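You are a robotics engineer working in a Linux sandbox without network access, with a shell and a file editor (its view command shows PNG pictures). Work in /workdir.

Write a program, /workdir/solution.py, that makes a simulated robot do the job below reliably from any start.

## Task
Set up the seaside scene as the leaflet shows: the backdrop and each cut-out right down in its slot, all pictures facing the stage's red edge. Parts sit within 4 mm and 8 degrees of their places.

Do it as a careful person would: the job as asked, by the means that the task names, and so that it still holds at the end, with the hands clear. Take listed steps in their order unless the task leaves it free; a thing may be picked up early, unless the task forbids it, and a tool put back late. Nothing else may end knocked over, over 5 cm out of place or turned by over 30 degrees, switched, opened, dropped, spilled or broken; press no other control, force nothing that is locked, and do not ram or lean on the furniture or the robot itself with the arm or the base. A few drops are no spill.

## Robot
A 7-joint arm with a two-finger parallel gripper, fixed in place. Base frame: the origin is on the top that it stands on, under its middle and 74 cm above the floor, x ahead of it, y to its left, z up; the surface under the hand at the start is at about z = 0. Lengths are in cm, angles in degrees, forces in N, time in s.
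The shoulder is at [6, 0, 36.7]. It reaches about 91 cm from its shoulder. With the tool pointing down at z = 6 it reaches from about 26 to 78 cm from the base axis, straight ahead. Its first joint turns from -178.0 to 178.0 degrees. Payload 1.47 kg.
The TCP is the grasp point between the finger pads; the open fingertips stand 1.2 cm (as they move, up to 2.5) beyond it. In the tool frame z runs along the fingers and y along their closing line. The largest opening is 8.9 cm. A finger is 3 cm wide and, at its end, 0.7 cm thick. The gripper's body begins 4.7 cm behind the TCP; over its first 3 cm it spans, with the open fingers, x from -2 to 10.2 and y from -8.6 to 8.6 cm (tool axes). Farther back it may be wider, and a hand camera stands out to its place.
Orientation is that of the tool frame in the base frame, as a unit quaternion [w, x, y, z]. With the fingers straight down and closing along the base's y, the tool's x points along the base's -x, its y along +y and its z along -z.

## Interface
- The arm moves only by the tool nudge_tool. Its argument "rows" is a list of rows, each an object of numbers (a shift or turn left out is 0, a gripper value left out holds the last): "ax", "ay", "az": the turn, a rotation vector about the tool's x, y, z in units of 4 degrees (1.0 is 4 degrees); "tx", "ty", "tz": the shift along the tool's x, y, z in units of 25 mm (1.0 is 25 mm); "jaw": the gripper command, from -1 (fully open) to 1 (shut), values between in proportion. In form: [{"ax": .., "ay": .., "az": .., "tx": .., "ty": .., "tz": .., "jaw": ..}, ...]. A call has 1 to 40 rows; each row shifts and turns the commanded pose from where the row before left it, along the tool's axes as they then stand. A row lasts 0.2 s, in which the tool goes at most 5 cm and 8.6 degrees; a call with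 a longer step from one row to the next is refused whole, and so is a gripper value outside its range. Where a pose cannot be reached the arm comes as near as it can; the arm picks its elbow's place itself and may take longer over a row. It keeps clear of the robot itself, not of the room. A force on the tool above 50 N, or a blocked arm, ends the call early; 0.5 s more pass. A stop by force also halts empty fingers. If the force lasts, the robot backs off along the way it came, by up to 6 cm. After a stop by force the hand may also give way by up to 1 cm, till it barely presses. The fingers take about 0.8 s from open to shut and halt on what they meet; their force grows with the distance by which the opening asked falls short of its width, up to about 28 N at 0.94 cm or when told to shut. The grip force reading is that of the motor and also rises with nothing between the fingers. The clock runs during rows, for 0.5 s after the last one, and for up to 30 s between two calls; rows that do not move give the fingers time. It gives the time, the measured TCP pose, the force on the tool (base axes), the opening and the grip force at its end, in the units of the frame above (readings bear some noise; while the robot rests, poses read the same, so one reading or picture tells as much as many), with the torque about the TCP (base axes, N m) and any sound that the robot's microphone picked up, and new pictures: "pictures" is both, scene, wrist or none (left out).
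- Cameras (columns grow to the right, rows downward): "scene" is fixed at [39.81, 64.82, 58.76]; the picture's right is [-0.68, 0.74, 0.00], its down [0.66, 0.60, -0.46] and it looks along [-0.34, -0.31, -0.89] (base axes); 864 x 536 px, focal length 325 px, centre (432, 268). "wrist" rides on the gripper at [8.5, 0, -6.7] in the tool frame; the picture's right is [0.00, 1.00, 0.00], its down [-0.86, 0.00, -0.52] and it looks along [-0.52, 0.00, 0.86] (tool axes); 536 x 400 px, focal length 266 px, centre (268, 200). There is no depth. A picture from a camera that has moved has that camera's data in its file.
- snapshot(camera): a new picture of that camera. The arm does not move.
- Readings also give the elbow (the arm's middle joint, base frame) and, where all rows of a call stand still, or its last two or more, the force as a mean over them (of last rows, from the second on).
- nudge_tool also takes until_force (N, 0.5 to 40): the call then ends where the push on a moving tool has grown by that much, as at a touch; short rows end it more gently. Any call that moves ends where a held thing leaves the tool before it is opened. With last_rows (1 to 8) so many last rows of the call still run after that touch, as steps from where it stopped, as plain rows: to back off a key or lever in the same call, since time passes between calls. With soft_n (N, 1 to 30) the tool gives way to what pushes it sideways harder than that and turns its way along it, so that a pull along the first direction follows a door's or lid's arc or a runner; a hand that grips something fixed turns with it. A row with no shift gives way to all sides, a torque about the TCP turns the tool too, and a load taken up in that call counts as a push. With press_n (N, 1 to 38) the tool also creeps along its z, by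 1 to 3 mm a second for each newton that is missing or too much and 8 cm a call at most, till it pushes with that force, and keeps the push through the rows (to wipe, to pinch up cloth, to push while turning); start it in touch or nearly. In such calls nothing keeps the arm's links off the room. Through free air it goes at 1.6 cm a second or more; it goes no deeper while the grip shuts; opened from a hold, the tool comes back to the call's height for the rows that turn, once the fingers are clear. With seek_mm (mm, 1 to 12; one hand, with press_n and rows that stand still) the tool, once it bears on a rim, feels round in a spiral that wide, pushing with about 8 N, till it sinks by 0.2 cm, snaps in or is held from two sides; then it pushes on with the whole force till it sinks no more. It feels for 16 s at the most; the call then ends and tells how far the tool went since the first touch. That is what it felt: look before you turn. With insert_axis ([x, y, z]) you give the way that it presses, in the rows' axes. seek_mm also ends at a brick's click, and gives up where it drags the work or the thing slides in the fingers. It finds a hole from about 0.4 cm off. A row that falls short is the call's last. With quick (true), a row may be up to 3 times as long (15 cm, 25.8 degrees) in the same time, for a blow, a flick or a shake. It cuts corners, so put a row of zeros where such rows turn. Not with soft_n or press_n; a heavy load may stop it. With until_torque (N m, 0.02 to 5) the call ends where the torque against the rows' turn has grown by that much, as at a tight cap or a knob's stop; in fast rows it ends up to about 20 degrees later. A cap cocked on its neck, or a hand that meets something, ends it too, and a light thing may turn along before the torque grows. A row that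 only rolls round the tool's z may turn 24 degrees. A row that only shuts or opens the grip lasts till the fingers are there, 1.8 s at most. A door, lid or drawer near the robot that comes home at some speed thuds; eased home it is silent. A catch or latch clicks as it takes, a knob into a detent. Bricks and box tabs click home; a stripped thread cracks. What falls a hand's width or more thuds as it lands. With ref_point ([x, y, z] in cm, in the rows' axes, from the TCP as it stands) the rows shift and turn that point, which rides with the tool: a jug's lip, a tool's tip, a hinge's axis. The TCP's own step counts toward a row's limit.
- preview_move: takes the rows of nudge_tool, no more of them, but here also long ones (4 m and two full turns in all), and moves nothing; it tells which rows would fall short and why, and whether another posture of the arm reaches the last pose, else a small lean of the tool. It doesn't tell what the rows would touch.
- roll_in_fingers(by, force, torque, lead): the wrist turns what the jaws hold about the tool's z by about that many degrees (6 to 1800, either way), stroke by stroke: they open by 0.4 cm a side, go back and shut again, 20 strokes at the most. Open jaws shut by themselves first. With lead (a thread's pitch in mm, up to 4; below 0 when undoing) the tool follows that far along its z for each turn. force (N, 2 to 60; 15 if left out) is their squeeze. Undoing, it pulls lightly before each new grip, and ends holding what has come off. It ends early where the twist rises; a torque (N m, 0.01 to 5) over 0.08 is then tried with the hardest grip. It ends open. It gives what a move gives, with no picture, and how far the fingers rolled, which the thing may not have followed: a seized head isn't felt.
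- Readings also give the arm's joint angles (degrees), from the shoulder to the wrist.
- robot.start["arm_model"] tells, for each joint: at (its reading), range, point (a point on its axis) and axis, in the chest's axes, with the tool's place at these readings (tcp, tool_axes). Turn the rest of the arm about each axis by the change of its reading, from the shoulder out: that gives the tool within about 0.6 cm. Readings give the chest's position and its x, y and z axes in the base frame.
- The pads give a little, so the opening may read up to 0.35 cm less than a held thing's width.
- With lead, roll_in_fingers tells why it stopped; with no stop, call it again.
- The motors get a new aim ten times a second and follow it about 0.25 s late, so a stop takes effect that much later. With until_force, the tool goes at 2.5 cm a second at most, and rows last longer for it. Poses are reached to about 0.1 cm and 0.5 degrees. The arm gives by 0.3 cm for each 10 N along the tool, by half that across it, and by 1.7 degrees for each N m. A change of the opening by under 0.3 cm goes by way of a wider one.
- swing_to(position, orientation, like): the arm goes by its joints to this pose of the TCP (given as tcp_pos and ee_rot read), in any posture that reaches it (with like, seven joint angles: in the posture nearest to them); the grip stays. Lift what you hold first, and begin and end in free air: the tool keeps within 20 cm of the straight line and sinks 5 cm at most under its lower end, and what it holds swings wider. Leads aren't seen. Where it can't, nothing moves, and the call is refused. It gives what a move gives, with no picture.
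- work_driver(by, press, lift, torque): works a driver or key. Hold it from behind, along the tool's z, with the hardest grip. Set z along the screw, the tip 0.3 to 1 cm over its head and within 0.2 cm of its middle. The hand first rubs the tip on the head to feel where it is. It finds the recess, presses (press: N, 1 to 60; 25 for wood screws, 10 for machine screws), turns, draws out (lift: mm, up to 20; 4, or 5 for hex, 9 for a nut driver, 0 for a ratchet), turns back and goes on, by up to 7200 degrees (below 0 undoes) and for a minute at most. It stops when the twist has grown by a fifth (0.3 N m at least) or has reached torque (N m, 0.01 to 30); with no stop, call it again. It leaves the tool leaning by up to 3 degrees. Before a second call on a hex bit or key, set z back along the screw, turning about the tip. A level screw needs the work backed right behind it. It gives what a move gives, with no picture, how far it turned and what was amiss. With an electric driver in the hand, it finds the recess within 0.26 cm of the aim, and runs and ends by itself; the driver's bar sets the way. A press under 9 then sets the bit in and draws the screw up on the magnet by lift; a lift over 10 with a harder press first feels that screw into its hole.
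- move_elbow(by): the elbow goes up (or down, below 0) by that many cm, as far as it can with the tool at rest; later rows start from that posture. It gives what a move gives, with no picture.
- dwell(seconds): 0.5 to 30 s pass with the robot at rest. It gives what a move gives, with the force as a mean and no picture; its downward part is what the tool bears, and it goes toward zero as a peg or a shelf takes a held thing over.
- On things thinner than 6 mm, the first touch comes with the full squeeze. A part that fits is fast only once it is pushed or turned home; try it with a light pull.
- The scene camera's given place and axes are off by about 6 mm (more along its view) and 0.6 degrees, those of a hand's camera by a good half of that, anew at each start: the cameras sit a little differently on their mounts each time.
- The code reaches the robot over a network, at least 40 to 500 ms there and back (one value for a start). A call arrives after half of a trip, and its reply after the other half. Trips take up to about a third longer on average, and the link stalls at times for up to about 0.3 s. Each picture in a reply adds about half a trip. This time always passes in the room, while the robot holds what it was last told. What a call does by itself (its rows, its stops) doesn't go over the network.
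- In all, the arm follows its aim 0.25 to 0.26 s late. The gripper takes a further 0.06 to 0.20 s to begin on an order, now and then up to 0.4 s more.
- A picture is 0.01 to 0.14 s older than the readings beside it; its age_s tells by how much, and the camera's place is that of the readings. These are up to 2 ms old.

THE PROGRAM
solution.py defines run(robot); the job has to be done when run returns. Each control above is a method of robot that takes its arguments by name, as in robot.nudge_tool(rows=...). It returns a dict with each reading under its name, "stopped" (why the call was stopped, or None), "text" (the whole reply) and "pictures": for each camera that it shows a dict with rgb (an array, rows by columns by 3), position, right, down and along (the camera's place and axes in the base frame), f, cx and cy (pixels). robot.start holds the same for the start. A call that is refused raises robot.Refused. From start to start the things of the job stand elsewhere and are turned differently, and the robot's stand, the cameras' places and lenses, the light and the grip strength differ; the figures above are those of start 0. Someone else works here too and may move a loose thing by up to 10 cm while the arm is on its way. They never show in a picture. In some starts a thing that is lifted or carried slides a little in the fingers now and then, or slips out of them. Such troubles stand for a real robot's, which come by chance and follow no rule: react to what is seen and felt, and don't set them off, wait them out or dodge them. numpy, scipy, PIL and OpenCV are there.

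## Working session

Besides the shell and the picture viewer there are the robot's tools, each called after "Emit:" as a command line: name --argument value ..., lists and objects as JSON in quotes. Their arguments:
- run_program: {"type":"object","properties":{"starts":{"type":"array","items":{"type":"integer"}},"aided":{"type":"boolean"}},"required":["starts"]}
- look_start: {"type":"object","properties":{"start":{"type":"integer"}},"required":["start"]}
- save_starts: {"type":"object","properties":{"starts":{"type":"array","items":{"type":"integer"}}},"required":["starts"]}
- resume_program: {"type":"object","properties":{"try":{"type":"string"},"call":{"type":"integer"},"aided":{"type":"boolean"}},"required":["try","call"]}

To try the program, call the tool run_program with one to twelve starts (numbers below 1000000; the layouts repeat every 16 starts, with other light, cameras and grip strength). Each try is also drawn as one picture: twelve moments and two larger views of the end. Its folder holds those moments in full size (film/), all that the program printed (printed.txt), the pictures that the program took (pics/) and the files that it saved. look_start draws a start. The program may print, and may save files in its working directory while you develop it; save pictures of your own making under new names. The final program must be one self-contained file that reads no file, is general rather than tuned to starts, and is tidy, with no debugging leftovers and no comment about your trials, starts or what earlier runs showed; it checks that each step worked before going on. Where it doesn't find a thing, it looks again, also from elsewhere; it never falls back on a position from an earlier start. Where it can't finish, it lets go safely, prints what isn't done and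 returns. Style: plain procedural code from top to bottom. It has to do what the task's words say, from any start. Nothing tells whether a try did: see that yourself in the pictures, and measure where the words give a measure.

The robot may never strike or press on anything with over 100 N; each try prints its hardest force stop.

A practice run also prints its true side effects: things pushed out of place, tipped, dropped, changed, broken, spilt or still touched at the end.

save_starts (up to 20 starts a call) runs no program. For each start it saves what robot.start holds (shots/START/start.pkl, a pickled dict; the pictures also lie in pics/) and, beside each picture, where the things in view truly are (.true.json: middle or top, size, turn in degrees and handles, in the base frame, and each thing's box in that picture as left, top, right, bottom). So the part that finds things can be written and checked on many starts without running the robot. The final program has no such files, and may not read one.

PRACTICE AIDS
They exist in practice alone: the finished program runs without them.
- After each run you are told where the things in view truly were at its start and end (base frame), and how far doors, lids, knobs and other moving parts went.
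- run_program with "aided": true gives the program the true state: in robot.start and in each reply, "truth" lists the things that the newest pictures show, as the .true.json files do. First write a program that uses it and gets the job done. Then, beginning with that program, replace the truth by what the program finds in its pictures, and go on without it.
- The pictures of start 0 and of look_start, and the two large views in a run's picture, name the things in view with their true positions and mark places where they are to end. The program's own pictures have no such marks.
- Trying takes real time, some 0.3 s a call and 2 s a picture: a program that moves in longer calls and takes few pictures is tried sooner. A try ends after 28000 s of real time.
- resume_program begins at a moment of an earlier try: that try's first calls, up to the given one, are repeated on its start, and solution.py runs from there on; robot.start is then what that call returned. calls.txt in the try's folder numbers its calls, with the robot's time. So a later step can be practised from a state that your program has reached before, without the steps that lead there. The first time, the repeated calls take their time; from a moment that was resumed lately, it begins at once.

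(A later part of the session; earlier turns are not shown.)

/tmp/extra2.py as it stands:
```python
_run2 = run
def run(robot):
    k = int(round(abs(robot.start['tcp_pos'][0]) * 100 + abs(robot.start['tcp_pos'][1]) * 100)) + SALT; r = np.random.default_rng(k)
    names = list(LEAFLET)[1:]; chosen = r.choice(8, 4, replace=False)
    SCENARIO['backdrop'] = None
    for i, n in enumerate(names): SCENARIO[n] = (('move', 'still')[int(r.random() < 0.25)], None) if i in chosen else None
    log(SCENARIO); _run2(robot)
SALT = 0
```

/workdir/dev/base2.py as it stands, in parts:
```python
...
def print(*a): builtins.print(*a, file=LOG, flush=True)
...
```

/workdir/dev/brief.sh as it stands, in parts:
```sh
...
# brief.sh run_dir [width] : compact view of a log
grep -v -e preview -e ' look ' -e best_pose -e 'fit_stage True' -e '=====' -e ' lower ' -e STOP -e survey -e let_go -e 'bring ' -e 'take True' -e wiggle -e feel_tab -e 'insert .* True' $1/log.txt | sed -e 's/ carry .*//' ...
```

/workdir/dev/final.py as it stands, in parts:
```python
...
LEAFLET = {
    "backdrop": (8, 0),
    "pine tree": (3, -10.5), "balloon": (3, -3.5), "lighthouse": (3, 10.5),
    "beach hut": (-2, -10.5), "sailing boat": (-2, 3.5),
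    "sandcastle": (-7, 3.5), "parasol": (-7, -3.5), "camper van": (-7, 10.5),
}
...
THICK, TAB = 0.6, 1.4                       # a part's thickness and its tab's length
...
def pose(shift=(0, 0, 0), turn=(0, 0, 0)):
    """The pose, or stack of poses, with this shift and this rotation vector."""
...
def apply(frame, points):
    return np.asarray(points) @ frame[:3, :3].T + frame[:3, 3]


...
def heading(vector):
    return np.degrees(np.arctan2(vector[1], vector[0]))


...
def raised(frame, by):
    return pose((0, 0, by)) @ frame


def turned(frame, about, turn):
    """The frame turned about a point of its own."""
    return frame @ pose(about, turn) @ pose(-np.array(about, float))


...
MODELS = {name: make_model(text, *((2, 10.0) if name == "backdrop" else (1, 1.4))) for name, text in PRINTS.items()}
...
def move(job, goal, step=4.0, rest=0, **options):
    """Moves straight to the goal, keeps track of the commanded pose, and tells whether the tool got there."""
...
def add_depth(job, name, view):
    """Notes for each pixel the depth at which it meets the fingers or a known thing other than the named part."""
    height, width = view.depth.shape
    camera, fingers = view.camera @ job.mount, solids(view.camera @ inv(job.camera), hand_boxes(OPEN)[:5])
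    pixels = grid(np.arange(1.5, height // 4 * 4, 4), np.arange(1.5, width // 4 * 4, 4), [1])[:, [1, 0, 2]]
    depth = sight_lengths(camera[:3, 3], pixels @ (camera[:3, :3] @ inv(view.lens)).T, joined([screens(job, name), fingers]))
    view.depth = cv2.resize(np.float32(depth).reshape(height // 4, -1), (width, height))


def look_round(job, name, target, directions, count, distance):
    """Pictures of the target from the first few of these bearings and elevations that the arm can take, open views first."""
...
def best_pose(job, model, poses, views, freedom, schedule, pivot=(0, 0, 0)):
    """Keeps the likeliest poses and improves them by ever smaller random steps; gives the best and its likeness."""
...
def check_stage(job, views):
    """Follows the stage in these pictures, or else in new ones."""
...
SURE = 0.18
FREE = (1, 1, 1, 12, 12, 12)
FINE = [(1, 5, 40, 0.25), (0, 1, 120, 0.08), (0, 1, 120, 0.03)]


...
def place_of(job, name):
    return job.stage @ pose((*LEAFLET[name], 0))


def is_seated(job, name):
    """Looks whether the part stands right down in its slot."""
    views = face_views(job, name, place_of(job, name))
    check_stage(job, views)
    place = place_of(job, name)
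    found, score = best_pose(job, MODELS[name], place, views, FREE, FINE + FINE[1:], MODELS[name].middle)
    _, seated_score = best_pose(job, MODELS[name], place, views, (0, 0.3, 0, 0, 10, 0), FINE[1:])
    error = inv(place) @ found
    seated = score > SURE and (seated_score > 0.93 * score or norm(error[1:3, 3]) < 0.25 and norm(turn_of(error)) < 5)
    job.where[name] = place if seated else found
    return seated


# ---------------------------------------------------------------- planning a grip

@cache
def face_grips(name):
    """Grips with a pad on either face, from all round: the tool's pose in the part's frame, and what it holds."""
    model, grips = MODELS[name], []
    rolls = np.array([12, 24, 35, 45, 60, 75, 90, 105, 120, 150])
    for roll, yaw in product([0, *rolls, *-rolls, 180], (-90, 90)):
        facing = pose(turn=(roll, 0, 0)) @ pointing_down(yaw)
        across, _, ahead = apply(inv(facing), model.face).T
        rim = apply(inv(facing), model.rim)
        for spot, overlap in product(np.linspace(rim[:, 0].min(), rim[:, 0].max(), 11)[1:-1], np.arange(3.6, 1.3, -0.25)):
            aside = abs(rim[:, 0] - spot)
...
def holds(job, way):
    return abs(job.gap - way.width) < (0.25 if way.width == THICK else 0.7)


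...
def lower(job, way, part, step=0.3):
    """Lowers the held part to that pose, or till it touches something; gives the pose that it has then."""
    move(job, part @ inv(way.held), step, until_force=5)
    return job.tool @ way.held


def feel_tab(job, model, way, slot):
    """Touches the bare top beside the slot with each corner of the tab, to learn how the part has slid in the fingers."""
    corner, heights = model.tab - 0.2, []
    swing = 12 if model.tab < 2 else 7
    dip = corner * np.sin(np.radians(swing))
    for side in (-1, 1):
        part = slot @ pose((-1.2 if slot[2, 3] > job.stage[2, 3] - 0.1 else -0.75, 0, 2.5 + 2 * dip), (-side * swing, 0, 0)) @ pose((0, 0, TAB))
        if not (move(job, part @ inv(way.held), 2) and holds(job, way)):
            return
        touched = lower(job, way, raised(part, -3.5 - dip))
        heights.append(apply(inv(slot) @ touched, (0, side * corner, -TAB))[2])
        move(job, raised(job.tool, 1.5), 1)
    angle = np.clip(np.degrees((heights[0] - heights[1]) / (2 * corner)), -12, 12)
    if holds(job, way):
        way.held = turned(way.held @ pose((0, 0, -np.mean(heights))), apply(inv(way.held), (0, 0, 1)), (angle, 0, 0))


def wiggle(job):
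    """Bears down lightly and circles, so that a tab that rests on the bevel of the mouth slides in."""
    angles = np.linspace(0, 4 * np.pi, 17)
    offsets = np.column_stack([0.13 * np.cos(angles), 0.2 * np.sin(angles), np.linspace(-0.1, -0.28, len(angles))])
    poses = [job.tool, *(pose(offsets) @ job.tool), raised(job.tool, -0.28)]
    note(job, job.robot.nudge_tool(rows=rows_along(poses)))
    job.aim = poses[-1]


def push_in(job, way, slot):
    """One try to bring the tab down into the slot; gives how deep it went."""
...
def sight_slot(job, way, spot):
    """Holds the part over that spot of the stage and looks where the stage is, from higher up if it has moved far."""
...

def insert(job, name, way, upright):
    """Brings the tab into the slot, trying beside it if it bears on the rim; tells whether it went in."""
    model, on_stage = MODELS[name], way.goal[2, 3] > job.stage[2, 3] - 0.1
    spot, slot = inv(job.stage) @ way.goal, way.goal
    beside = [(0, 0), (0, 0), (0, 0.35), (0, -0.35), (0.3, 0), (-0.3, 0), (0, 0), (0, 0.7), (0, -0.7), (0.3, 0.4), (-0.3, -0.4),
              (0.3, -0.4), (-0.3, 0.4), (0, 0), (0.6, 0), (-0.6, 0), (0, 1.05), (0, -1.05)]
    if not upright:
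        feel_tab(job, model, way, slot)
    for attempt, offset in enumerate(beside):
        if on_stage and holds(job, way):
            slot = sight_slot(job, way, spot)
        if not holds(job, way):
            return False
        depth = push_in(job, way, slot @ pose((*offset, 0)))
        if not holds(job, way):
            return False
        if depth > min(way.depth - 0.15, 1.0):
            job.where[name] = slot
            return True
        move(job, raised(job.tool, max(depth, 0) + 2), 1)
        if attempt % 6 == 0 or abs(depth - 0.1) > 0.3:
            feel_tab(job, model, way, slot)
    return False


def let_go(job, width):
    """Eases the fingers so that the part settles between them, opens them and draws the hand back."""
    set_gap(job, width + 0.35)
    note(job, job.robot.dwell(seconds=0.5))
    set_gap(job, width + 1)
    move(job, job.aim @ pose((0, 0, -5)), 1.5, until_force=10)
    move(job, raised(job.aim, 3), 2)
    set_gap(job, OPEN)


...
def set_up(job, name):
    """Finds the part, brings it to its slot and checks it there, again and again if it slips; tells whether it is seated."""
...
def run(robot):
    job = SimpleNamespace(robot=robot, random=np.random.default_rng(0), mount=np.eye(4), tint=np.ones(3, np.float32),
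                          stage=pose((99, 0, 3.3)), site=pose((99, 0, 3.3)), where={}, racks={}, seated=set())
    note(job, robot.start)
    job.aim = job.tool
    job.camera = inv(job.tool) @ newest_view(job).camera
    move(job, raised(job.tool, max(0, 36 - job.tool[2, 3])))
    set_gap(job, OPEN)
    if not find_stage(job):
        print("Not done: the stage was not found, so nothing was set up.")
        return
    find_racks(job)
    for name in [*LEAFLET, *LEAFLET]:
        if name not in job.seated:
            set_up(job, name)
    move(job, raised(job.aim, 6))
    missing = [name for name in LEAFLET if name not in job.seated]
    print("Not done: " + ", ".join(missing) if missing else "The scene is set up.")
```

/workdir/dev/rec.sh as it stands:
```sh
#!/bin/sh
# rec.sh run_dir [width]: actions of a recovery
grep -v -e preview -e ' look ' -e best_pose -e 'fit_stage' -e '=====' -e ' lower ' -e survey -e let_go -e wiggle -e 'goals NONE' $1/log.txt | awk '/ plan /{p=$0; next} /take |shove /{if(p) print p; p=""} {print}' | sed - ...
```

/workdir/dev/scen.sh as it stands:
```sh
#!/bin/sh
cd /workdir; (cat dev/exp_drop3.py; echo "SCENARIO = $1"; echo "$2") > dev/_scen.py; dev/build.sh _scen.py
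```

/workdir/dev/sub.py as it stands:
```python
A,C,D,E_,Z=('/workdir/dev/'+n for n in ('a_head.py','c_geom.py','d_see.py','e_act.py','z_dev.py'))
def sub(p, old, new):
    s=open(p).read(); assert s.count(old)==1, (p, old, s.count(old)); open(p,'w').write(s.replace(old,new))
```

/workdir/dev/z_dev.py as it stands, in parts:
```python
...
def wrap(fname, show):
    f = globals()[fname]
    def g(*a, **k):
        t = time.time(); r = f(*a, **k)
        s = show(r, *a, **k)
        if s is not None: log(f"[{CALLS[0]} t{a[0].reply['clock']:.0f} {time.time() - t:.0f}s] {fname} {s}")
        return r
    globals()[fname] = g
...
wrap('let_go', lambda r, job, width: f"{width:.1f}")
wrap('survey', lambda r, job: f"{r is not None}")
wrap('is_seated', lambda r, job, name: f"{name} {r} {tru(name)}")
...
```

```bash
cd /workdir; sed -n '/===== lighthouse/,/RESULT/p' runs/027_start4/log.txt > /tmp/x/log.txt 2>/dev/null || (mkdir -p /tmp/x; sed -n '/===== lighthouse/,/RESULT/p' runs/027_start4/log.txt > /tmp/x/log.txt); sh dev/rec.sh /tmp/x 210 | head -50
```

```text
223 locate lighthouse True [29.48 13.93 6.88] [ 5.54 -29.02 -0.6 ] | true [29.5, 14.0, 6.8] y-90.0 t0 f1.3
228 plan lighthouse 1 goals grip [ 0 0 9.] kind [ 0 -90 0] w 0.6 t0 depth 0.65 goal [ 3. 10.5 0 ]
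237 take True gap 0.59 | true [29.5, 14.1, 10.7] y-90.0 t0 f5.1
DROP lighthouse still at [ 2.52 10.54 13.02] gap 0.0
250 bring lighthouse [26.59 53.49 20.2 ]
263 locate lighthouse False [29.48 13.93 6.88] [ 5.58 -28.95 -0.6 ] | true [29.1, 53.5, 8.0] y-90.0 t25 f2.8
284 locate lighthouse True [29.11 53.5 8.02] [ 3.41 10.63 0.92] r[0 24.7 0.2] | true [29.1, 53.5, 8.0] y-90.0 t25 f2.8
284 search lighthouse True around [26.59 53.49 20.2 ] | true [29.1, 53.5, 8.0] y-90.0 t25 f2.8
320 plan lighthouse 3 goals grip [-2.31 0 3.6 ] kind [180 0] w 2.4 t65 depth 0 goal [-3.5 0 0.3] r[-127.3 0 127.3]
330 take True gap 2.61 | true [29.1, 53.4, 11.1] y-91.0 t24 f5.9
335 move STOP [16.79 42.96 5.93] want [16.85 42.85 -3.55] F [0.2, 0.0, 1.3] gap 2.61 stop
341 bring lighthouse [15.44 42.95 3.69]
347 locate lighthouse True [16.28 42.87 3.63] [-3.52 -0.2 0.3 ] r[-126. 2.7 126. ] | true [16.3, 43.0, 3.6] y88.0 t90 f3.3
352 plan lighthouse 1 goals grip [0 0 9.] kind [ 0 90 37] w 0.6 t53 depth 0.65 goal [ 3. 10.5 0 ]
364 take True gap 0.61 | true [17.5, 42.8, 9.8] y88.0 t53 f6.2
369 move STOP [25.82 51.33 13.82] want [25.78 51.27 12.69] F [-0.4, -0.1, 0.1] gap 0.61 stop
372 move STOP [25.74 55.54 13.8 ] want [25.79 55.57 12.69] F [-0.5, 0.4, 0.0] gap 0.61 stop
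373 feel_tab FELT tab [25.73 53.41 5.08] mid [25.74 54.53 10.51] r[-11.6 0.08 -0.41] | true [25.7, 54.4, 10.5] y-90.0 t13 f4.6
377 move STOP [27.07 53.4 13.74] want [27. 53.43 13.13] F [-1.4, 0.6, -0.6] gap 0.61 stop
379 move STOP [27.03 53.38 13.69] want [27.07 53.4 12.85] F [-0.6, -0.2, 0.5] gap 0.61 stop
379 push_in depth 0.09 of 0.65 gap 0.61
382 move STOP [25.84 51.28 13.82] want [25.8 51.26 12.81] F [-0.4, -0.6, 1.0] gap 0.61 stop
385 move STOP [25.79 55.62 13.72] want [25.81 55.61 12.8 ] F [0.0, -1.5, 0.8] gap 0.61 stop
386 feel_tab FELT tab [25.71 53.78 4.89] mid [25.74 54.71 10.36] r[-9.72 0.24 -0.17] | true [25.7, 54.4, 10.4] y-90.0 t15 f4.4
390 move STOP [27.04 53.51 13.67] want [27.02 53.44 13.1 ] F [-1.0, 0.3, 0.8] gap 0.61 stop
392 move STOP [26.97 53.52 13.63] want [27.04 53.51 12.84] F [-0.5, 0.4, 1.5] gap 0.61 stop
392 push_in depth 0.12 of 0.65 gap 0.61
398 move STOP [26.99 53.86 13.58] want [26.99 53.79 13.1 ] F [-0.5, -0.6, 0.3] gap 0.61 stop
400 move STOP [27.03 53.87 13.55] want [26.99 53.86 12.83] F [0.0, 1.8, 1.1] gap 0.61 stop
400 push_in depth 0.20 of 0.65 gap 0.61
407 move STOP [27.01 53.15 13.68] want [27.02 53.09 13.1 ] F [0.0, 0.2, -0.3] gap 0.61 stop
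409 move STOP [27.05 53.12 13.68] want [27.01 53.15 12.83] F [-1.8, -0.4, 2.1] gap 0.61 stop
409 push_in depth 0.07 of 0.65 gap 0.61
414 move STOP [27.27 53.39 13.79] want [27.32 53.45 13.1 ] F [-0.3, 0.2, 0.5] gap 0.61 stop
416 move STOP [27.35 53.47 13.8 ] want [27.27 53.39 12.82] F [0.0, -0.3, 0.7] gap 0.61 stop
416 push_in depth -0.05 of 0.65 gap 0.61
423 move STOP [26.66 53.41 13.79] want [26.7 53.44 13.1 ] F [0.1, -0.4, 1.2] gap 0.61 stop
425 move STOP [26.68 53.4 13.77] want [26.66 53.41 12.84] F [-0.1, -0.7, 1.8] gap 0.61 stop
425 push_in depth -0.02 of 0.65 gap 0.61
430 move STOP [27.07 53.42 13.61] want [27.02 53.43 13.1 ] F [-0.7, -0.1, 0.9] gap 0.61 stop
432 move STOP [26.99 53.43 13.6 ] want [27.07 53.42 12.83] F [0.1, 1.0, 1.8] gap 0.61 stop
432 push_in depth 0.15 of 0.65 gap 0.61
435 move STOP [25.77 51.27 13.66] want [25.81 51.27 12.78] F [-0.1, -0.1, 1.3] gap 0.61 stop
438 move STOP [25.9 55.62 13.35] want [25.82 55.6 12.76] F [0.4, 0.3, 0.8] gap 0.61 stop
439 feel_tab FELT tab [25.81 54.55 4.78] mid [25.81 55.05 10.31] r[-5.15 0.05 -0.33] | true [25.8, 53.9, 10.4] y-90.0 t24 f4.3
446 move STOP [27.07 54.28 13.47] want [27.01 54.24 12.82] F [0.2, 0.0, -0.6] gap 0.61 stop
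448 move STOP [26.97 54.27 13.48] want [27.07 54.28 12.56] F [-0.7, 1.4, 1.4] gap 0.61 stop
448 push_in depth -0.01 of 0.65 gap 0.61
453 move STOP [27.04 52.88 13.55] want [27.02 52.85 12.82] F [-0.5, -0.4, 1.0] gap 0.61 stop
455 move STOP [27.07 52.89 13.49] want [27.04 52.88 12.57] F [0.4, 0.8, 0.8] gap 0.61 stopbash: /tmp/x/log.txt: No such file or directory
```

```bash
cd /workdir; cat dev/slips.py; grep -h 'feel_tab' runs/01[0-9]_*/log.txt runs/02[1237]_*/log.txt | grep true | sed -e 's/  */ /g' | awk '{print}' | cut -c1-175 | head -60
```

```text
import sys,glob,re
for d in sorted(glob.glob(f'runs/{sys.argv[1]}_*')):
    print('##',d); name=''; last=None
    for l in open(d+'/log.txt'):
        if l.startswith('====='): name=l[6:-1]; last=None
        if 'SLID' in l:
            m=re.search(r'\| d \[(.*?)\] yaw (\S+) tilt (\d+)',l); v=[float(x) for x in m.group(1).split()]+[float(m.group(3))]
            if last is None or max(abs(a-b) for a,b in zip(v[:3],last[:3]))>0.25 or abs(v[3]-last[3])>1: print('  ',name,l.split()[0],v, 'gap',l.split('gap')[1].split()[0])
            last=v
        if re.search('FELL|BAD|no reach',l) or ('MOVED' in l and name not in l): print('  ',name,l[:200].strip())
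[271 t373 16s] feel_tab FELT tab [15.79 46.49 5.01] mid [15.79 47.14 7.89] r[-12.74 -0. 0.16] | true [15.8, 47.2, 7.9] yaw -90.0 tilt 12 foot 4.4
[173 t260 22s] feel_tab FELT tab [26.8 71.84 4.6 ] mid [26.79 73. 9.62] r[-12.98 -0.15 0.3 ] | true [26.8, 73.1, 9.5] yaw -90.0 tilt 12 foot 3.9
[227 t350 17s] feel_tab FELT tab [37.8 61. 4.44] mid [37.8 62.05 9.48] r[-11.82 -0.02 0.16] | true [37.8, 62.1, 9.4] yaw -90.0 tilt 11 foot 3.8
[353 t556 27s] feel_tab FELT tab [25.76 53.24 5.09] mid [25.76 54.49 10.49] r[-12.96 -0. 0.08] | true [25.8, 54.6, 10.4] yaw -90.0 tilt 12 foot 4.5
[408 t643 21s] feel_tab FELT tab [20.68 32.39 5.11] mid [20.67 33.18 8.73] r[-12.28 -0.16 -0. ] | true [20.7, 33.2, 8.7] yaw -90.0 tilt 12 foot 4.5
[956 t1442 22s] feel_tab FELT tab [15.59 53.44 5.08] mid [15.58 54.05 7.79] r[-12.77 -0.24 0.16] | true [15.6, 54.1, 7.7] yaw -90.0 tilt 12 foot 4.4
[58 t84 17s] feel_tab FELT tab [30.72 43.49 5.63] mid [30.75 44.16 12.8 ] r[-5.32 0.24 -0.33] | true [30.7, 44.0, 12.8] yaw -90.0 tilt 5 foot 4.4
[380 t430 19s] feel_tab FELT tab [20.76 31.09 5.12] mid [20.78 32.08 9.25] r[-13.45 0.26 0.01] | true [20.8, 32.3, 9.2] yaw -90.0 tilt 15 foot 4.4
[250 t300 21s] feel_tab FELT tab [25.73 41.6 5.15] mid [25.75 42.47 9.31] r[-11.89 0.24 -0.08] | true [25.8, 42.5, 9.2] yaw -90.0 tilt 12 foot 4.4
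[349 t461 23s] feel_tab FELT tab [20.81 41.53 5.19] mid [20.78 42.13 8.08] r[-11.71 -0.49 0.24] | true [20.8, 42.1, 7.9] yaw -90.0 tilt 12 foot 4.5
[360 t480 25s] feel_tab FELT tab [21.06 41.56 5.13] mid [21.05 42.16 8.01] r[-11.88 -0.24 -0.08] | true [21.0, 42.2, 7.9] yaw -90.0 tilt 12 foot 4.4
[458 t615 14s] feel_tab FELT tab [20.86 41.31 5.3 ] mid [20.85 41.94 8.18] r[-12.38 -0.32 -0.04] | true [20.9, 42.0, 8.0] yaw -90.0 tilt 13 foot 4.6
[538 t722 13s] feel_tab FELT tab [20.86 48.57 5.18] mid [20.87 49.15 7.89] r[-12.13 0.08 0.16] | true [20.9, 49.1, 7.8] yaw -90.0 tilt 12 foot 4.5
[90 t148 11s] feel_tab FELT tab [30.88 42.94 7.69] mid [30.9 43.43 14.87] r[-3.85 0.16 -0.73] | true [30.9, 43.4, 15.1] yaw -91.0 tilt 5 foot 6.8
[558 t892 22s] feel_tab FELT tab [15.85 53.32 5.11] mid [15.87 53.96 7.81] r[-13.42 0.33 -0.48] | true [15.9, 54.1, 7.7] yaw -90.0 tilt 12 foot 4.4
[59 t79 16s] feel_tab FELT tab [30.71 42.66 6. ] mid [30.69 43.61 13.13] r[-7.62 -0.16 -0. ] | true [30.7, 43.6, 13.2] yaw -90.0 tilt 8 foot 4.2
[197 t259 20s] feel_tab FELT tab [25.84 53.61 5.05] mid [25.85 54.7 10.49] r[-11.36 0.08 -0.24] | true [25.8, 54.6, 10.5] yaw -90.0 tilt 12 foot 4.6
[244 t316 14s] feel_tab FELT tab [20.67 32.26 5.05] mid [20.68 32.99 8.67] r[-11.37 0.24 -0.16] | true [20.7, 32.9, 8.6] yaw -90.0 tilt 12 foot 4.5
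[309 t381 19s] feel_tab FELT tab [20.62 46.63 5.05] mid [20.64 47.54 9.2 ] r[-12.49 0.21 -0.47] | true [20.6, 47.6, 9.1] yaw -90.0 tilt 12 foot 4.4
[531 t664 21s] feel_tab FELT tab [15.6 39.66 5.15] mid [15.6 40.39 8.52] r[-12.14 -0.04 -0.41] | true [15.6, 40.4, 8.5] yaw -90.0 tilt 12 foot 4.5
[705 t803 18s] feel_tab FELT tab [20.56 46.34 5.01] mid [20.57 46.9 7.72] r[-11.58 0.16 -0.49] | true [20.6, 46.8, 7.7] yaw -90.0 tilt 13 foot 4.4
[743 t884 19s] feel_tab FELT tab [15.49 46.44 5.09] mid [15.51 47.02 7.8 ] r[-12.09 0.33 -0.49] | true [15.5, 47.0, 7.8] yaw -90.0 tilt 12 foot 4.4
[785 t944 17s] feel_tab FELT tab [15.6 46.57 5.06] mid [15.6 47.15 7.78] r[-12.08 0. -0.41] | true [15.6, 47.1, 7.7] yaw -90.0 tilt 12 foot 4.4
[558 t659 21s] feel_tab FELT tab [15.66 38.39 5.05] mid [15.68 38.98 7.77] r[-12.26 0.32 0.25] | true [15.7, 39.0, 7.7] yaw -90.0 tilt 12 foot 4.4
[160 t203 11s] feel_tab FELT tab [25.58 39.3 5.04] mid [25.61 40.4 10.36] r[-11.68 0.33 0.16] | true [25.6, 40.3, 10.3] yaw -90.0 tilt 12 foot 4.4
[306 t394 17s] feel_tab FELT tab [20.65 46.45 5. ] mid [20.67 47.4 9.14] r[-12.87 0.24 -0.08] | true [20.7, 47.5, 9.1] yaw -90.0 tilt 14 foot 4.3
[1021 t630 12s] feel_tab FELT tab [29. 5.84 4.54] mid [29. 6.47 7.42] r[-12.21 0. -0.08] | true [29.0, 6.4, 7.4] yaw -90.0 tilt 12 foot 3.9
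[1652 t1852 14s] feel_tab FELT tab [15.79 46.71 4.53] mid [15.78 46.7 7.48] r[ 0.17 -0.1 -0.15] | true [15.8, 44.0, 8.0] yaw -90.0 tilt 19 foot 4.3
[1665 t1877 16s] feel_tab FELT tab [15.82 47.79 4.54] mid [15.81 47.79 7.49] r[ 0.12 -0.16 0.03] | true [15.8, 44.4, 8.6] yaw -90.0 tilt 9 foot 5.3
[1785 t2047 14s] feel_tab FELT tab [15.71 38.98 5.14] mid [15.73 39.69 8.52] r[-11.85 0.26 -0.14] | true [15.7, 39.7, 8.4] yaw -90.0 tilt 13 foot 4.5
[1838 t2120 15s] feel_tab FELT tab [15.75 52.21 5.66] mid [15.76 53.35 8.19] r[-24.17 0.2 -0.39] | true [15.7, 54.7, 7.7] yaw -91.0 tilt 12 foot 4.4
[1886 t2213 21s] feel_tab FELT tab [15.74 54.34 4.9 ] mid [15.74 54.61 7.66] r[-5.46 0.02 -0.32] | true [15.7, 55.2, 7.0] yaw -90.0 tilt 17 foot 3.5
[1900 t2233 18s] feel_tab FELT tab [15.81 52.63 5.26] mid [15.81 53.49 7.9 ] r[-18.14 -0.02 0.16] | true [15.8, 54.5, 7.7] yaw -90.0 tilt 11 foot 4.4
[1920 t2271 17s] feel_tab FELT tab [15.72 52.82 5.27] mid [15.73 53.66 7.91] r[-17.7 0.05 -0.32] | true [15.7, 54.9, 7.5] yaw -90.0 tilt 16 foot 4.0
[1947 t2321 15s] feel_tab FELT tab [15.75 53.82 4.96] mid [15.75 54.25 7.7 ] r[-8.99 0.09 -0.07] | true [15.8, 55.3, 7.1] yaw -90.0 tilt 22 foot 3.4
[1960 t2342 13s] feel_tab FELT tab [15.73 54.04 4.87] mid [15.73 54.34 7.63] r[-6.1 0.08 0.01] | true [15.7, 55.0, 6.9] yaw -90.0 tilt 18 foot 3.4
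[1970 t2358 15s] feel_tab FELT tab [15.36 52.16 5.32] mid [15.29 53.12 7.92] r[-20.3 -0.82 3.91] | true [15.2, 54.2, 7.7] yaw -86.0 tilt 12 foot 4.4
[2058 t2491 16s] feel_tab FELT tab [15.04 51.78 5.88] mid [14.98 52.73 8.49] r[-20.07 -0.68 3.45] | true [15.0, 53.0, 9.2] yaw -87.0 tilt 8 foot 6.0
[2071 t2516 19s] feel_tab FELT tab [15.12 53.58 4.94] mid [15.11 53.88 7.7 ] r[-6.1 0.04 3.9 ] | true [15.1, 53.7, 7.7] yaw -86.0 tilt 0 foot 4.9
[2109 t2570 18s] feel_tab FELT tab [15.16 53.24 4.95] mid [15.14 53.6 7.7 ] r[-7.54 -0.22 3.89] | true [15.1, 53.4, 7.7] yaw -86.0 tilt 6 foot 4.7
[2164 t2661 17s] feel_tab FELT tab [15.45 52.19 5.49] mid [15.39 53.19 8.08] r[-21.24 -0.65 3.37] | true [15.4, 53.2, 8.5] yaw -87.0 tilt 7 foot 5.4
[2258 t2800 16s] feel_tab FELT tab [15.15 52.07 5.89] mid [15.09 53. 8.5 ] r[-19.68 -0.61 4.2 ] | true [15.1, 53.1, 9.3] yaw -86.0 tilt 7 foot 6.2
[2271 t2827 19s] feel_tab FELT tab [15.06 53.63 4.76] mid [15.06 53.86 7.52] r[-4.71 0.08 4.14] | true [15.0, 53.6, 7.5] yaw -86.0 tilt 0 foot 4.7
[2315 t2903 17s] feel_tab FELT tab [15.28 53.33 4.99] mid [15.24 53.66 7.75] r[-6.79 -0.55 4.06] | true [15.3, 53.4, 7.8] yaw -86.0 tilt 7 foot 4.6
[2364 t2987 14s] feel_tab FELT tab [14.64 51.77 5.66] mid [14.55 52.75 8.25] r[-20.73 -0.96 5.47] | true [14.6, 52.6, 9.0] yaw -84.0 tilt 9 foot 5.8
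[2377 t3014 16s] feel_tab FELT tab [14.71 53.37 4.8 ] mid [14.69 53.47 7.57] r[-2.14 -0.23 5.27] | true [14.7, 52.9, 7.6] yaw -85.0 tilt 0 foot 4.8
[2466 t3142 12s] feel_tab FELT tab [15.27 52.11 5.71] mid [15.21 53.04 8.32] r[-19.73 -0.63 3.7 ] | true [15.2, 53.2, 8.9] yaw -86.0 tilt 8 foot 5.7
[2517 t3234 19s] feel_tab FELT tab [15.17 53.59 4.77] mid [15.16 53.86 7.53] r[-5.65 -0.11 3.89] | true [15.2, 53.7, 7.5] yaw -86.0 tilt 0 foot 4.7
[2561 t3298 16s] feel_tab FELT tab [15.16 53.44 4.97] mid [15.14 53.77 7.73] r[-6.66 -0.11 3.89] | true [15.2, 53.6, 7.7] yaw -86.0 tilt 6 foot 4.7
[2652 t3433 12s] feel_tab FELT tab [15.31 52.24 5.81] mid [15.25 53.16 8.43] r[-19.38 -0.72 3.77] | true [15.2, 53.3, 9.1] yaw -86.0 tilt 7 foot 6.0
[2667 t3461 14s] feel_tab FELT tab [15.07 53.71 4.9 ] mid [15.07 53.96 7.66] r[-5.13 0.09 3.57] | true [15.1, 53.7, 7.6] yaw -86.0 tilt 0 foot 4.8
[2703 t3518 21s] feel_tab FELT tab [15.18 53.36 4.9 ] mid [15.15 53.69 7.65] r[-6.9 -0.4 3.65] | true [15.2, 53.4, 7.7] yaw -86.0 tilt 7 foot 4.6
[2757 t3607 11s] feel_tab FELT tab [15.3 52.16 5.79] mid [15.23 53.11 8.4 ] r[-20.04 -0.74 3.2 ] | true [15.2, 53.1, 9.2] yaw -87.0 tilt 8 foot 6.1
[2770 t3634 15s] feel_tab FELT tab [15.29 53.93 4.77] mid [15.28 54.04 7.54] r[-2.4 -0.15 3.48] | true [15.3, 53.5, 7.5] yaw -86.0 tilt 0 foot 4.7
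[2854 t3753 14s] feel_tab FELT tab [15.13 52.1 5.83] mid [15.06 53.04 8.44] r[-19.84 -0.71 3.69] | true [15.1, 53.2, 9.1] yaw -86.0 tilt 8 foot 6.0
[2869 t3780 23s] feel_tab FELT tab [15.19 53.83 4.79] mid [15.15 54.1 7.55] r[-5.49 -0.5 3.71] | true [15.2, 53.8, 7.5] yaw -86.0 tilt 0 foot 4.8
[2911 t3849 22s] feel_tab FELT tab [15.25 53.42 4.93] mid [15.22 53.76 7.68] r[-7.13 -0.25 3.97] | true [15.3, 53.5, 7.7] yaw -86.0 tilt 7 foot 4.6
[2963 t3937 23s] feel_tab FELT tab [15.31 52.31 5.64] mid [15.25 53.26 8.24] r[-20.02 -0.52 3.3 ] | true [15.3, 53.2, 9.0] yaw -87.0 tilt 8 foot 5.8
[2976 t3962 26s] feel_tab FELT tab [15.15 53.96 4.83] mid [15.14 54.09 7.6 ] r[-2.69 -0.18 3.81] | true [15.2, 53.6, 7.6] yaw -86.0 tilt 0 foot 4.8
[3062 t4083 12s] feel_tab FELT tab [15.28 52.14 5.86] mid [15.21 53.08 8.47] r[-19.87 -0.76 3.93] | true [15.2, 53.3, 9.2] yaw -86.0 tilt 8 foot 6.0
```

```bash
cd /workdir; cat > /tmp/a.py <<'E'
from sub import *
s=open(E_).read()
i=s.index('def feel_tab('); j=s.index('def wiggle(')
s=s[:i]+'''def beside(job, slot):
    """The pose of a part that stands on the bare top just in front of the slot."""
    return slot @ pose((-1.2 if slot[2, 3] > job.stage[2, 3] - 0.1 else -0.75, 0, TAB))


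def feel_tab(job, model, way, slot):
    """Touches the bare top with the tab, or with each corner of a long one, to learn how the part has slid in the fingers."""
    heights = []
    for side in (-1, 1) if model.tab > 2 else (0,):
        part = raised(turned(beside(job, slot), (0, 0, -TAB), (-7 * side, 0, 0)), 2.5 + 2.4 * abs(side))
        if not (move(job, part @ inv(way.held), 2) and holds(job, way)):
            return
        touched = lower(job, way, raised(part, -3.5 - 1.2 * abs(side)))
        heights.append(apply(inv(slot) @ touched, (0, side * (model.tab - 0.2), -TAB))[2])
        move(job, raised(job.tool, 1.5), 1)
    angle = np.clip(np.degrees((heights[0] - heights[-1]) / (1.8 * model.tab)), -12, 12)
    if holds(job, way):
        way.held = turned(way.held @ pose((0, 0, -np.mean(heights))), apply(inv(way.held), (0, 0, 1)), (angle, 0, 0))


'''+s[j:]
i=s.index('def insert('); j=s.index('def let_go(')
s=s[:i]+'''def insert(job, name, way, upright):
    """Brings the tab into the slot, trying round about if it bears on the rim; failing that, holds it over the bare top."""
    model, on_stage = MODELS[name], way.goal[2, 3] > job.stage[2, 3] - 0.1
    spot, slot = inv(job.stage) @ way.goal, way.goal
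    if not upright:
        feel_tab(job, model, way, slot)
    for attempt, offset in enumerate([(0, 0), (0, 0), (0, 0.35), (0, -0.35), (0, 0.7), (0, -0.7), (0.3, 0), (-0.3, 0)]):
        if on_stage and holds(job, way):
            slot = sight_slot(job, way, spot)
        if not holds(job, way):
            return False
        depth = push_in(job, way, slot @ pose((*offset, 0)))
        if not holds(job, way):
            return False
        if depth > min(way.depth - 0.15, 1.0):
            job.where[name] = slot
            return True
        move(job, raised(job.tool, max(depth, 0) + 2), 1)
        if attempt == 0 or abs(depth - 0.1) > 0.3:
            feel_tab(job, model, way, slot)
    move(job, raised(beside(job, slot), 1.5) @ inv(way.held), 2)
    return False


'''+s[j:]
open(E_,'w').write(s)
E
dev/py /tmp/a.py; for s in 3 4 7; do echo "--- $s"; sh dev/rec.sh runs/027_start$s 150 | grep -v STOP | awk '/DROP/{f=1} f&&/plan|push_in|is_seated|shove|take False|DROP/{print} /RESULT/{f=0}' | grep -v 'plan lighthouse' | awk '/push_in/{printf "%s ", $4; next} {print}' | sed -e 's/goal .*//' | cut -c1-150; done
```

```text
--- 3
DROP balloon move at [ 2.94 -0.84 12.85] gap 0.0
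217 plan balloon 3 goals grip [2. 0.07 6.1 ] kind [190 0] w 5.5 t0 depth 0 
250 plan balloon 1 goals grip [0 0.55 9. ] kind [ 0 -90 37] w 0.6 t53 depth 0.65 
0.52 290 is_seated balloon True | true [27.0, 24.5, 7.3] y-90.0 t0 f1.9
DROP beach hut move at [ -2.04 -11.54 9.49] gap 0.02
571 plan beach hut 3 goals grip [2.55 0 2. ] kind [180 -20] w 4.3 t25 depth 0 
602 plan beach hut 1 goals grip [0 0 6.05] kind [ 0 -90 37] w 0.6 t53 depth 1.4 
0.08 0.11 1.29 669 is_seated beach hut True | true [22.0, 17.4, 5.6] y-90.0 t0 f1.9
DROP parasol move at [-6.99 -3.62 8.2 ] gap 0.0
1003 plan parasol 1 goals grip [0 0 4.3] kind [ 0 -90 0] w 0.6 t1 depth 1.4 
1.34 1033 is_seated parasol True | true [17.0, 24.4, 5.3] y-90.0 t0 f1.9
--- 4
DROP pine tree move at [ 2.24 -10.55 13.11] gap 0.02
148 plan pine tree 1 goals grip [0 0 8.95] kind [ 0 -90 0] w 0.6 t1 depth 0.65 
0.73 176 is_seated pine tree True | true [27.0, 32.5, 7.0] y-90.0 t0 f1.9
DROP lighthouse still at [ 2.52 10.54 13.02] gap 0.0
0.09 0.12 0.20 0.07 -0.05 -0.02 0.15 -0.01 -0.02 0.12 0.28 0.39 0.56 511 plan beach hut 1 goals grip [0 0 5.05] kind [ 0 -90 0] w 0.6 t0 depth 0.85 
0.85 538 is_seated beach hut True | true [22.0, 32.5, 5.6] y-90.0 t0 f1.9
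DROP sailing boat move at [0.2 3.42 9.78] gap 0.0
611 plan sailing boat 1 goals grip [0 1.18 5.9 ] kind [ 0 -90 0] w 0.6 t1 depth 1.4 
1.38 640 is_seated sailing boat True | true [22.0, 46.6, 6.1] y-90.0 t0 f1.9
DROP sandcastle move at [-6.42 -2.46 7.33] gap 0.0
732 plan sandcastle 1 goals grip [ 0 0 3.3] kind [ 0 -90 0] w 0.6 t7 depth 0.85 
0.87 762 is_seated sandcastle True | true [17.0, 46.5, 4.8] y-90.0 t0 f1.9
--- 7
DROP balloon move at [ 2.99 -3.48 12.85] gap 0.0
182 plan balloon 3 goals grip [2. 0.07 6.1 ] kind [190 0] w 5.5 t0 depth 0 
212 plan balloon 1 goals grip [0 0 9.] kind [ 0 -90 31] w 0.6 t59 depth 0.65 
0.72 248 is_seated balloon True | true [32.0, 34.5, 7.3] y-90.0 t0 f1.9
DROP sailing boat move at [-3.96 -1.91 9.77] gap 0.0
402 plan sailing boat 1 goals grip [ 0 -1.7 6.05] kind [ 0 -90 0] w 0.6 t1 depth 1.4 
1.36 433 is_seated sailing boat True | true [27.0, 41.6, 6.1] y-90.0 t0 f1.9
DROP sandcastle move at [-6.14 -7.73 7.13] gap 0.0
525 plan sandcastle 1 goals grip [ 0 0 3.3] kind [ 0 -90 0] w 0.6 t1 depth 0.85 
0.88 554 is_seated sandcastle True | true [22.0, 41.5, 4.8] y-90.0 t0 f1.9
DROP camper van move at [-6.9 11.14 6.81] gap 0.02
663 plan camper van 3 goals grip [ 1.96 0 1.15] kind [180 0] w 5.7 t0 depth 0 
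695 plan camper van 1 goals grip [ 0 0 4.45] kind [ 0 -90 37] w 0.6 t53 depth 1.4 
1.37 735 is_seated camper van True | true [22.0, 48.5, 4.7] y-90.0 t0 f1.9
```

```bash
cd /workdir; cat > /tmp/a.py <<'E'
from sub import *
sub(D, '''    view.depth = cv2.resize(np.float32(depth).reshape(height // 4, -1), (width, height))
''', '''    view.depth, view.blurred = cv2.resize(np.float32(depth).reshape(height // 4, -1), (width, height)), {}
''')
sub(D, '''    _, seated_score = best_pose(job, MODELS[name], place, views, (0, 0.3, 0, 0, 10, 0), FINE[1:])
''', '''    _, seated_score = best_pose(job, MODELS[name], place, views, PLAY, FINE[1:])
''')
sub(D, '''FREE = (1, 1, 1, 12, 12, 12)
''', '''FREE = (1, 1, 1, 12, 12, 12)
PLAY = (0, 0.3, 0, 0, 10, 0)
''')
sub(D, '''    job.where[name] = place if seated else found
    return seated
''', '''    job.where[name] = place if seated else found
    return seated


def check_scene(job):
    """Looks at the whole scene once more, and closely at any part that no longer shows in its slot."""
    directions = [(heading(job.stage[:3, 0]) + turn, 50) for turn in (0, -30, 30, -55, 55)]
    views = look_round(job, None, apply(job.stage, (0, 0, 4)), directions, 2, 32)
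    check_stage(job, views)
    for name in sorted(job.seated):
        for view in views:
            add_depth(job, name, view)
        _, score = best_pose(job, MODELS[name], place_of(job, name), views, PLAY, FINE[1:])
        if score < SURE and not is_seated(job, name):
            job.seated.remove(name)
''')
s=open(E_).read()
i=s.index('    for name in [*LEAFLET, *LEAFLET]:')
s=s[:i]+'''    missing = list(LEAFLET)
    for _ in range(2):
        for name in missing:
            set_up(job, name)
        check_scene(job)
        missing = [name for name in LEAFLET if name not in job.seated]
        if not missing:
            print("The scene is set up.")
            return
    print("Not done; not in their slots: " + ", ".join(missing))
'''
open(E_,'w').write(s)
sub(Z, "wrap('survey',", "wrap('check_scene', lambda r, job: f\"{len(job.seated)}\")\nwrap('survey',")
E
dev/py /tmp/a.py; sed -i 's/^SALT = 0/SALT = 1/' /tmp/extra2.py; sh dev/scen.sh "{}" "$(cat /tmp/extra2.py)"
```

```text
(no output)
```

Emit:
run_program --starts '[5,19,2,9]' --aided true

```text
start 5: the program ran to its end; ended at 1342 s after 919 calls; force stops 0; side effects: none; picture: runs/030_start5/film.png
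truly, at the start (base frame, cm): seaside backdrop middle [44.0, 56.0, 8.5], turned -90.0 degrees; lighthouse cut-out middle [34.5, 9.0, 6.8], turned -90.0 degrees; balloon cut-out middle [32.5, 59.5, 6.7], turned -90.0 degrees; pine tree cut-out middle [32.5, 67.0, 6.4], turned -90.0 degrees; sailing boat cut-out middle [34.5, 16.6, 5.5], turned -90.0 degrees; beach hut cut-out middle [24.5, 16.5, 5.0], turned -90.0 degrees; camper van cut-out middle [23.5, 59.5, 4.1], turned -90.0 degrees; sandcastle cut-out middle [24.5, 9.0, 4.2], turned -90.0 degrees; parasol cut-out middle [23.5, 67.0, 4.7], turned -90.0 degrees; slotted stage middle [29.0, 38.0, 2.2], turned -90.0 degrees; cut-out board middle [32.5, 38.0, 2.1], turned -90.0 degrees; seaside scene leaflet middle [58.5, 2.3, 13.3], turned -90.0 degrees
truly, at the end (base frame, cm): seaside backdrop middle [37.4, 38.0, 9.1], turned -90.0 degrees; lighthouse cut-out middle [32.0, 48.5, 7.4], turned -90.0 degrees; balloon cut-out middle [32.0, 34.6, 7.3], turned -90.0 degrees; pine tree cut-out middle [32.0, 27.5, 7.0], turned -90.0 degrees; sailing boat cut-out middle [27.1, 41.6, 6.1], turned -90.0 degrees; beach hut cut-out middle [27.0, 27.5, 5.6], turned -90.0 degrees; camper van cut-out middle [19.8, 29.6, 3.6], turned -90.0 degrees; sandcastle cut-out middle [22.0, 41.5, 4.8], turned -90.0 degrees; parasol cut-out middle [22.0, 34.6, 5.3], turned -90.0 degrees; slotted stage middle [29.0, 38.0, 2.2], turned -90.0 degrees; cut-out board middle [32.5, 38.0, 2.1], turned -90.0 degrees
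Not done; not in their slots: camper van

start 19: the program ran to its end; ended at 1122 s after 1048 calls; force stops 0; side effects: none; picture: runs/030_start19/film.png
truly, at the start (base frame, cm): seaside backdrop middle [39.0, 46.0, 8.5], turned -90.0 degrees; lighthouse cut-out middle [29.5, -1.0, 6.8], turned -90.0 degrees; balloon cut-out middle [27.5, 49.5, 6.7], turned -90.0 degrees; pine tree cut-out middle [27.5, 57.0, 6.4], turned -90.0 degrees; sailing boat cut-out middle [29.5, 6.6, 5.5], turned -90.0 degrees; beach hut cut-out middle [19.5, 6.5, 5.0], turned -90.0 degrees; camper van cut-out middle [18.5, 49.5, 4.1], turned -90.0 degrees; sandcastle cut-out middle [19.5, -1.0, 4.2], turned -90.0 degrees; parasol cut-out middle [18.5, 57.0, 4.7], turned -90.0 degrees; slotted stage middle [24.0, 28.0, 2.2], turned -90.0 degrees; cut-out board middle [27.5, 28.0, 2.1], turned -90.0 degrees; seaside scene leaflet middle [54.6, -6.7, 13.3], turned -91.0 degrees
truly, at the end (base frame, cm): seaside backdrop middle [32.1, 27.9, 9.1], turned -90.0 degrees; lighthouse cut-out middle [27.0, 38.5, 7.4], turned -90.0 degrees; balloon cut-out middle [27.0, 24.5, 7.3], turned -90.0 degrees; pine tree cut-out middle [27.0, 17.5, 7.0], turned -90.0 degrees; sailing boat cut-out middle [22.0, 31.5, 6.1], turned -90.0 degrees; beach hut cut-out middle [22.0, 17.5, 5.6], turned -90.0 degrees; camper van cut-out middle [17.0, 38.4, 4.7], turned -90.0 degrees; sandcastle cut-out middle [21.8, 9.7, 3.6], turned 92.0 degrees; parasol cut-out middle [17.1, 24.5, 5.3], turned -90.0 degrees; slotted stage middle [24.0, 28.0, 2.2], turned -90.0 degrees; cut-out board middle [27.6, 28.0, 2.1], turned -90.0 degrees
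Not done; not in their slots: sandcastle

start 2: the program ran to its end; ended at 1518 s after 1160 calls; force stops 0; side effects: none; picture: runs/030_start2/film.png
truly, at the start (base frame, cm): seaside backdrop middle [39.0, 61.0, 8.5], turned -90.0 degrees; lighthouse cut-out middle [29.5, 14.0, 6.8], turned -90.0 degrees; balloon cut-out middle [27.5, 64.5, 6.7], turned -90.0 degrees; pine tree cut-out middle [27.5, 72.0, 6.4], turned -90.0 degrees; sailing boat cut-out middle [29.5, 21.6, 5.5], turned -90.0 degrees; beach hut cut-out middle [19.5, 21.5, 5.0], turned -90.0 degrees; camper van cut-out middle [18.5, 64.5, 4.1], turned -90.0 degrees; sandcastle cut-out middle [19.5, 14.0, 4.2], turned -90.0 degrees; parasol cut-out middle [18.5, 72.0, 4.7], turned -90.0 degrees; slotted stage middle [24.0, 43.0, 2.2], turned -90.0 degrees
truly, at the end (base frame, cm): seaside backdrop middle [38.4, 47.7, 9.1], turned -29.0 degrees; lighthouse cut-out middle [33.6, 22.9, 2.6], turned 114.0 degrees; balloon cut-out middle [38.9, 41.7, 7.3], turned -29.0 degrees; pine tree cut-out middle [29.5, 69.9, 3.0], turned -103.0 degrees; sailing boat cut-out middle [30.4, 40.7, 6.1], turned -29.0 degrees; beach hut cut-out middle [42.7, 33.9, 5.6], turned -29.0 degrees; camper van cut-out middle [37.1, 29.0, 3.6], turned -29.0 degrees; sandcastle cut-out middle [28.0, 36.3, 4.8], turned -29.0 degrees; parasol cut-out middle [34.1, 32.9, 5.3], turned -29.0 degrees; slotted stage middle [34.4, 40.7, 2.2], turned -29.0 degrees; cut-out board middle [28.4, 43.7, 2.1], turned -89.0 degrees
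Not done; not in their slots: pine tree, lighthouse, camper van

start 9: the program ran to its end; ended at 1342 s after 797 calls; force stops 0; side effects: none; picture: runs/030_start9/film.png
truly, at the start (base frame, cm): seaside backdrop middle [39.0, 61.0, 8.5], turned -90.0 degrees; lighthouse cut-out middle [29.5, 14.0, 6.8], turned -90.0 degrees; balloon cut-out middle [27.5, 64.5, 6.7], turned -90.0 degrees; pine tree cut-out middle [27.5, 72.0, 6.4], turned -90.0 degrees; sailing boat cut-out middle [29.5, 21.6, 5.5], turned -90.0 degrees; beach hut cut-out middle [19.5, 21.5, 5.0], turned -90.0 degrees; camper van cut-out middle [18.5, 64.5, 4.1], turned -90.0 degrees; sandcastle cut-out middle [19.5, 14.0, 4.2], turned -90.0 degrees; parasol cut-out middle [18.5, 72.0, 4.7], turned -90.0 degrees; slotted stage middle [24.0, 43.0, 2.2], turned -90.0 degrees; cut-out board middle [27.5, 43.0, 2.1], turned -90.0 degrees
truly, at the end (base frame, cm): seaside backdrop middle [32.0, 42.9, 9.1], turned -90.0 degrees; lighthouse cut-out middle [27.0, 53.5, 7.4], turned -90.0 degrees; balloon cut-out middle [27.0, 39.5, 7.3], turned -90.0 degrees; pine tree cut-out middle [27.0, 32.5, 7.0], turned -90.0 degrees; sailing boat cut-out middle [22.0, 46.6, 6.1], turned -90.0 degrees; beach hut cut-out middle [22.0, 32.4, 5.6], turned -90.0 degrees; camper van cut-out middle [17.1, 53.4, 4.7], turned -90.0 degrees; sandcastle cut-out middle [17.0, 46.4, 4.8], turned -90.0 degrees; parasol cut-out middle [17.0, 39.4, 5.3], turned -90.0 degrees; slotted stage middle [24.0, 43.0, 2.2], turned -90.0 degrees; cut-out board middle [27.5, 43.0, 2.1], turned -90.0 degrees
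The scene is set up.
```

```bash
cd /workdir; for s in 5 19 2 9; do echo "--- $s"; grep -e DROP -e RESULT -e 'search' -e 'TIME' -e check_sc runs/030_start$s/log.txt | sed -e 's/  */ /g' | grep -v 'RESULT.*True' | cut -c1-150; done; echo; grep -n fit_stage runs/030_start2/log.txt | sed -e 's/  */ /g' | awk '{k=$(NF-4) $(NF-3); if(k!=p) print; p=k}' | cut -c1-150 | head -20
```

```text
--- 5
DROP pine tree still at [ 1.97 0.88 12.84] gap 0.0
[144 t232 68s] search pine tree True around [31.04 39.34 19.84] | true [33.9, 39.4, 7.6] yaw -90.0 tilt 35 foot 3.2
DROP sailing boat move at [-4.07 3.51 9.82] gap 0.03
[435 t662 51s] search sailing boat True around [24.95 41.62 18.77] | true [25.0, 31.6, 7.5] yaw -90.0 tilt 0 foot 3.3
DROP sandcastle move at [ -5.44 -16.5 7.12] gap 0.03
DROP camper van move at [-7.14 10.55 6.8 ] gap 0.0
[677 t982 92s] search camper van True around [22.11 48.68 17.15] | true [18.0, 58.9, 1.4] yaw 170.0 tilt 90 foot 1.1
TIME LIMIT camper van
[907 t1322 35s] check_scene 8
[919 t1341 28s] check_scene 8
--- 19
DROP pine tree still at [ 2.08 -9.63 12.8 ] gap 0.0
[148 t263 105s] search pine tree True around [25.96 18.54 19.84] | true [26.1, 18.4, 8.4] yaw -90.0 tilt 0 foot 3.3
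DROP beach hut move at [ -2. -10.73 9.1 ] gap 0.0
DROP sandcastle move at [-1.92 1.17 13.59] gap 0.0
[563 t796 93s] search sandcastle True around [22.15 29.22 23.62] | true [21.8, 9.7, 3.6] yaw 92.0 tilt 134 foot -0.4
RESULT sandcastle False
DROP camper van move at [-6.95 10.39 6.81] gap 0.0
[1042 t1108 19s] check_scene 8
[1048 t1122 19s] check_scene 8
--- 2
DROP pine tree move at [ 1.93 12.25 13.07] gap 0.0
RESULT pine tree False
DROP lighthouse move at [ 0.93 1.08 13.08] gap 0.01
[399 t463 91s] search lighthouse True around [24.85 44.18 20.2 ] | true [24.8, 24.4, 3.9] yaw 90.0 tilt 114 foot -0.5
RESULT lighthouse False
DROP parasol move at [-9.18 -3.3 8.17] gap 0.0
[606 t784 91s] search parasol True around [14.89 39.54 17.84] | true [15.0, 52.8, 6.0] yaw -90.0 tilt 83 foot 2.7
[863 t990 172s] search parasol True around [16.98 39.56 6.85] | true [34.1, 32.8, 5.3] yaw -29.0 tilt 2 foot 1.9
DROP camper van move at [-6.91 10.57 6.94] gap 0.01
[1050 t1315 290s] search camper van True around [21.99 39.8 17.33] | true [22.3, 40.6, 3.6] yaw -30.0 tilt 90 foot 3.3
TIME LIMIT camper van
[1153 t1500 34s] check_scene 6
[1160 t1518 23s] check_scene 6
--- 9
DROP lighthouse move at [ 1.11 -18.2 13.04] gap 0.0
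[283 t463 57s] search lighthouse True around [28.21 15.36 5.53] | true [29.7, 15.1, 3.0] yaw -90.0 tilt 90 foot 2.7
DROP beach hut move at [ -1.93 -10.52 8.92] gap 0.0
[454 t770 52s] search beach hut True around [22.02 32.46 18.11] | true [20.7, 27.1, 5.4] yaw -90.0 tilt 56 foot 1.1
DROP sandcastle move at [-7.12 3.61 7.34] gap 0.02
[633 t1066 120s] search sandcastle True around [17.05 46.55 17.48] | true [15.3, 36.1, 3.6] yaw -91.0 tilt 90 foot 3.3
DROP parasol move at [-8.8 14.41 8.38] gap 0.0
[797 t1341 22s] check_scene 9

12:[23 t36 0s] fit_stage True [23.94 43.04 3.39] r[-0. -0. -0.2] [-0.08 0.24 0.6 ] r[-0. -0.1 0.3] | true [24.0, 43.0, 2.2] yaw -
678:[821 t878 0s] fit_stage False [23.97 42.99 3.39] r[-0. -0. -0.1] | true [34.4, 40.7, 2.2] yaw -
```

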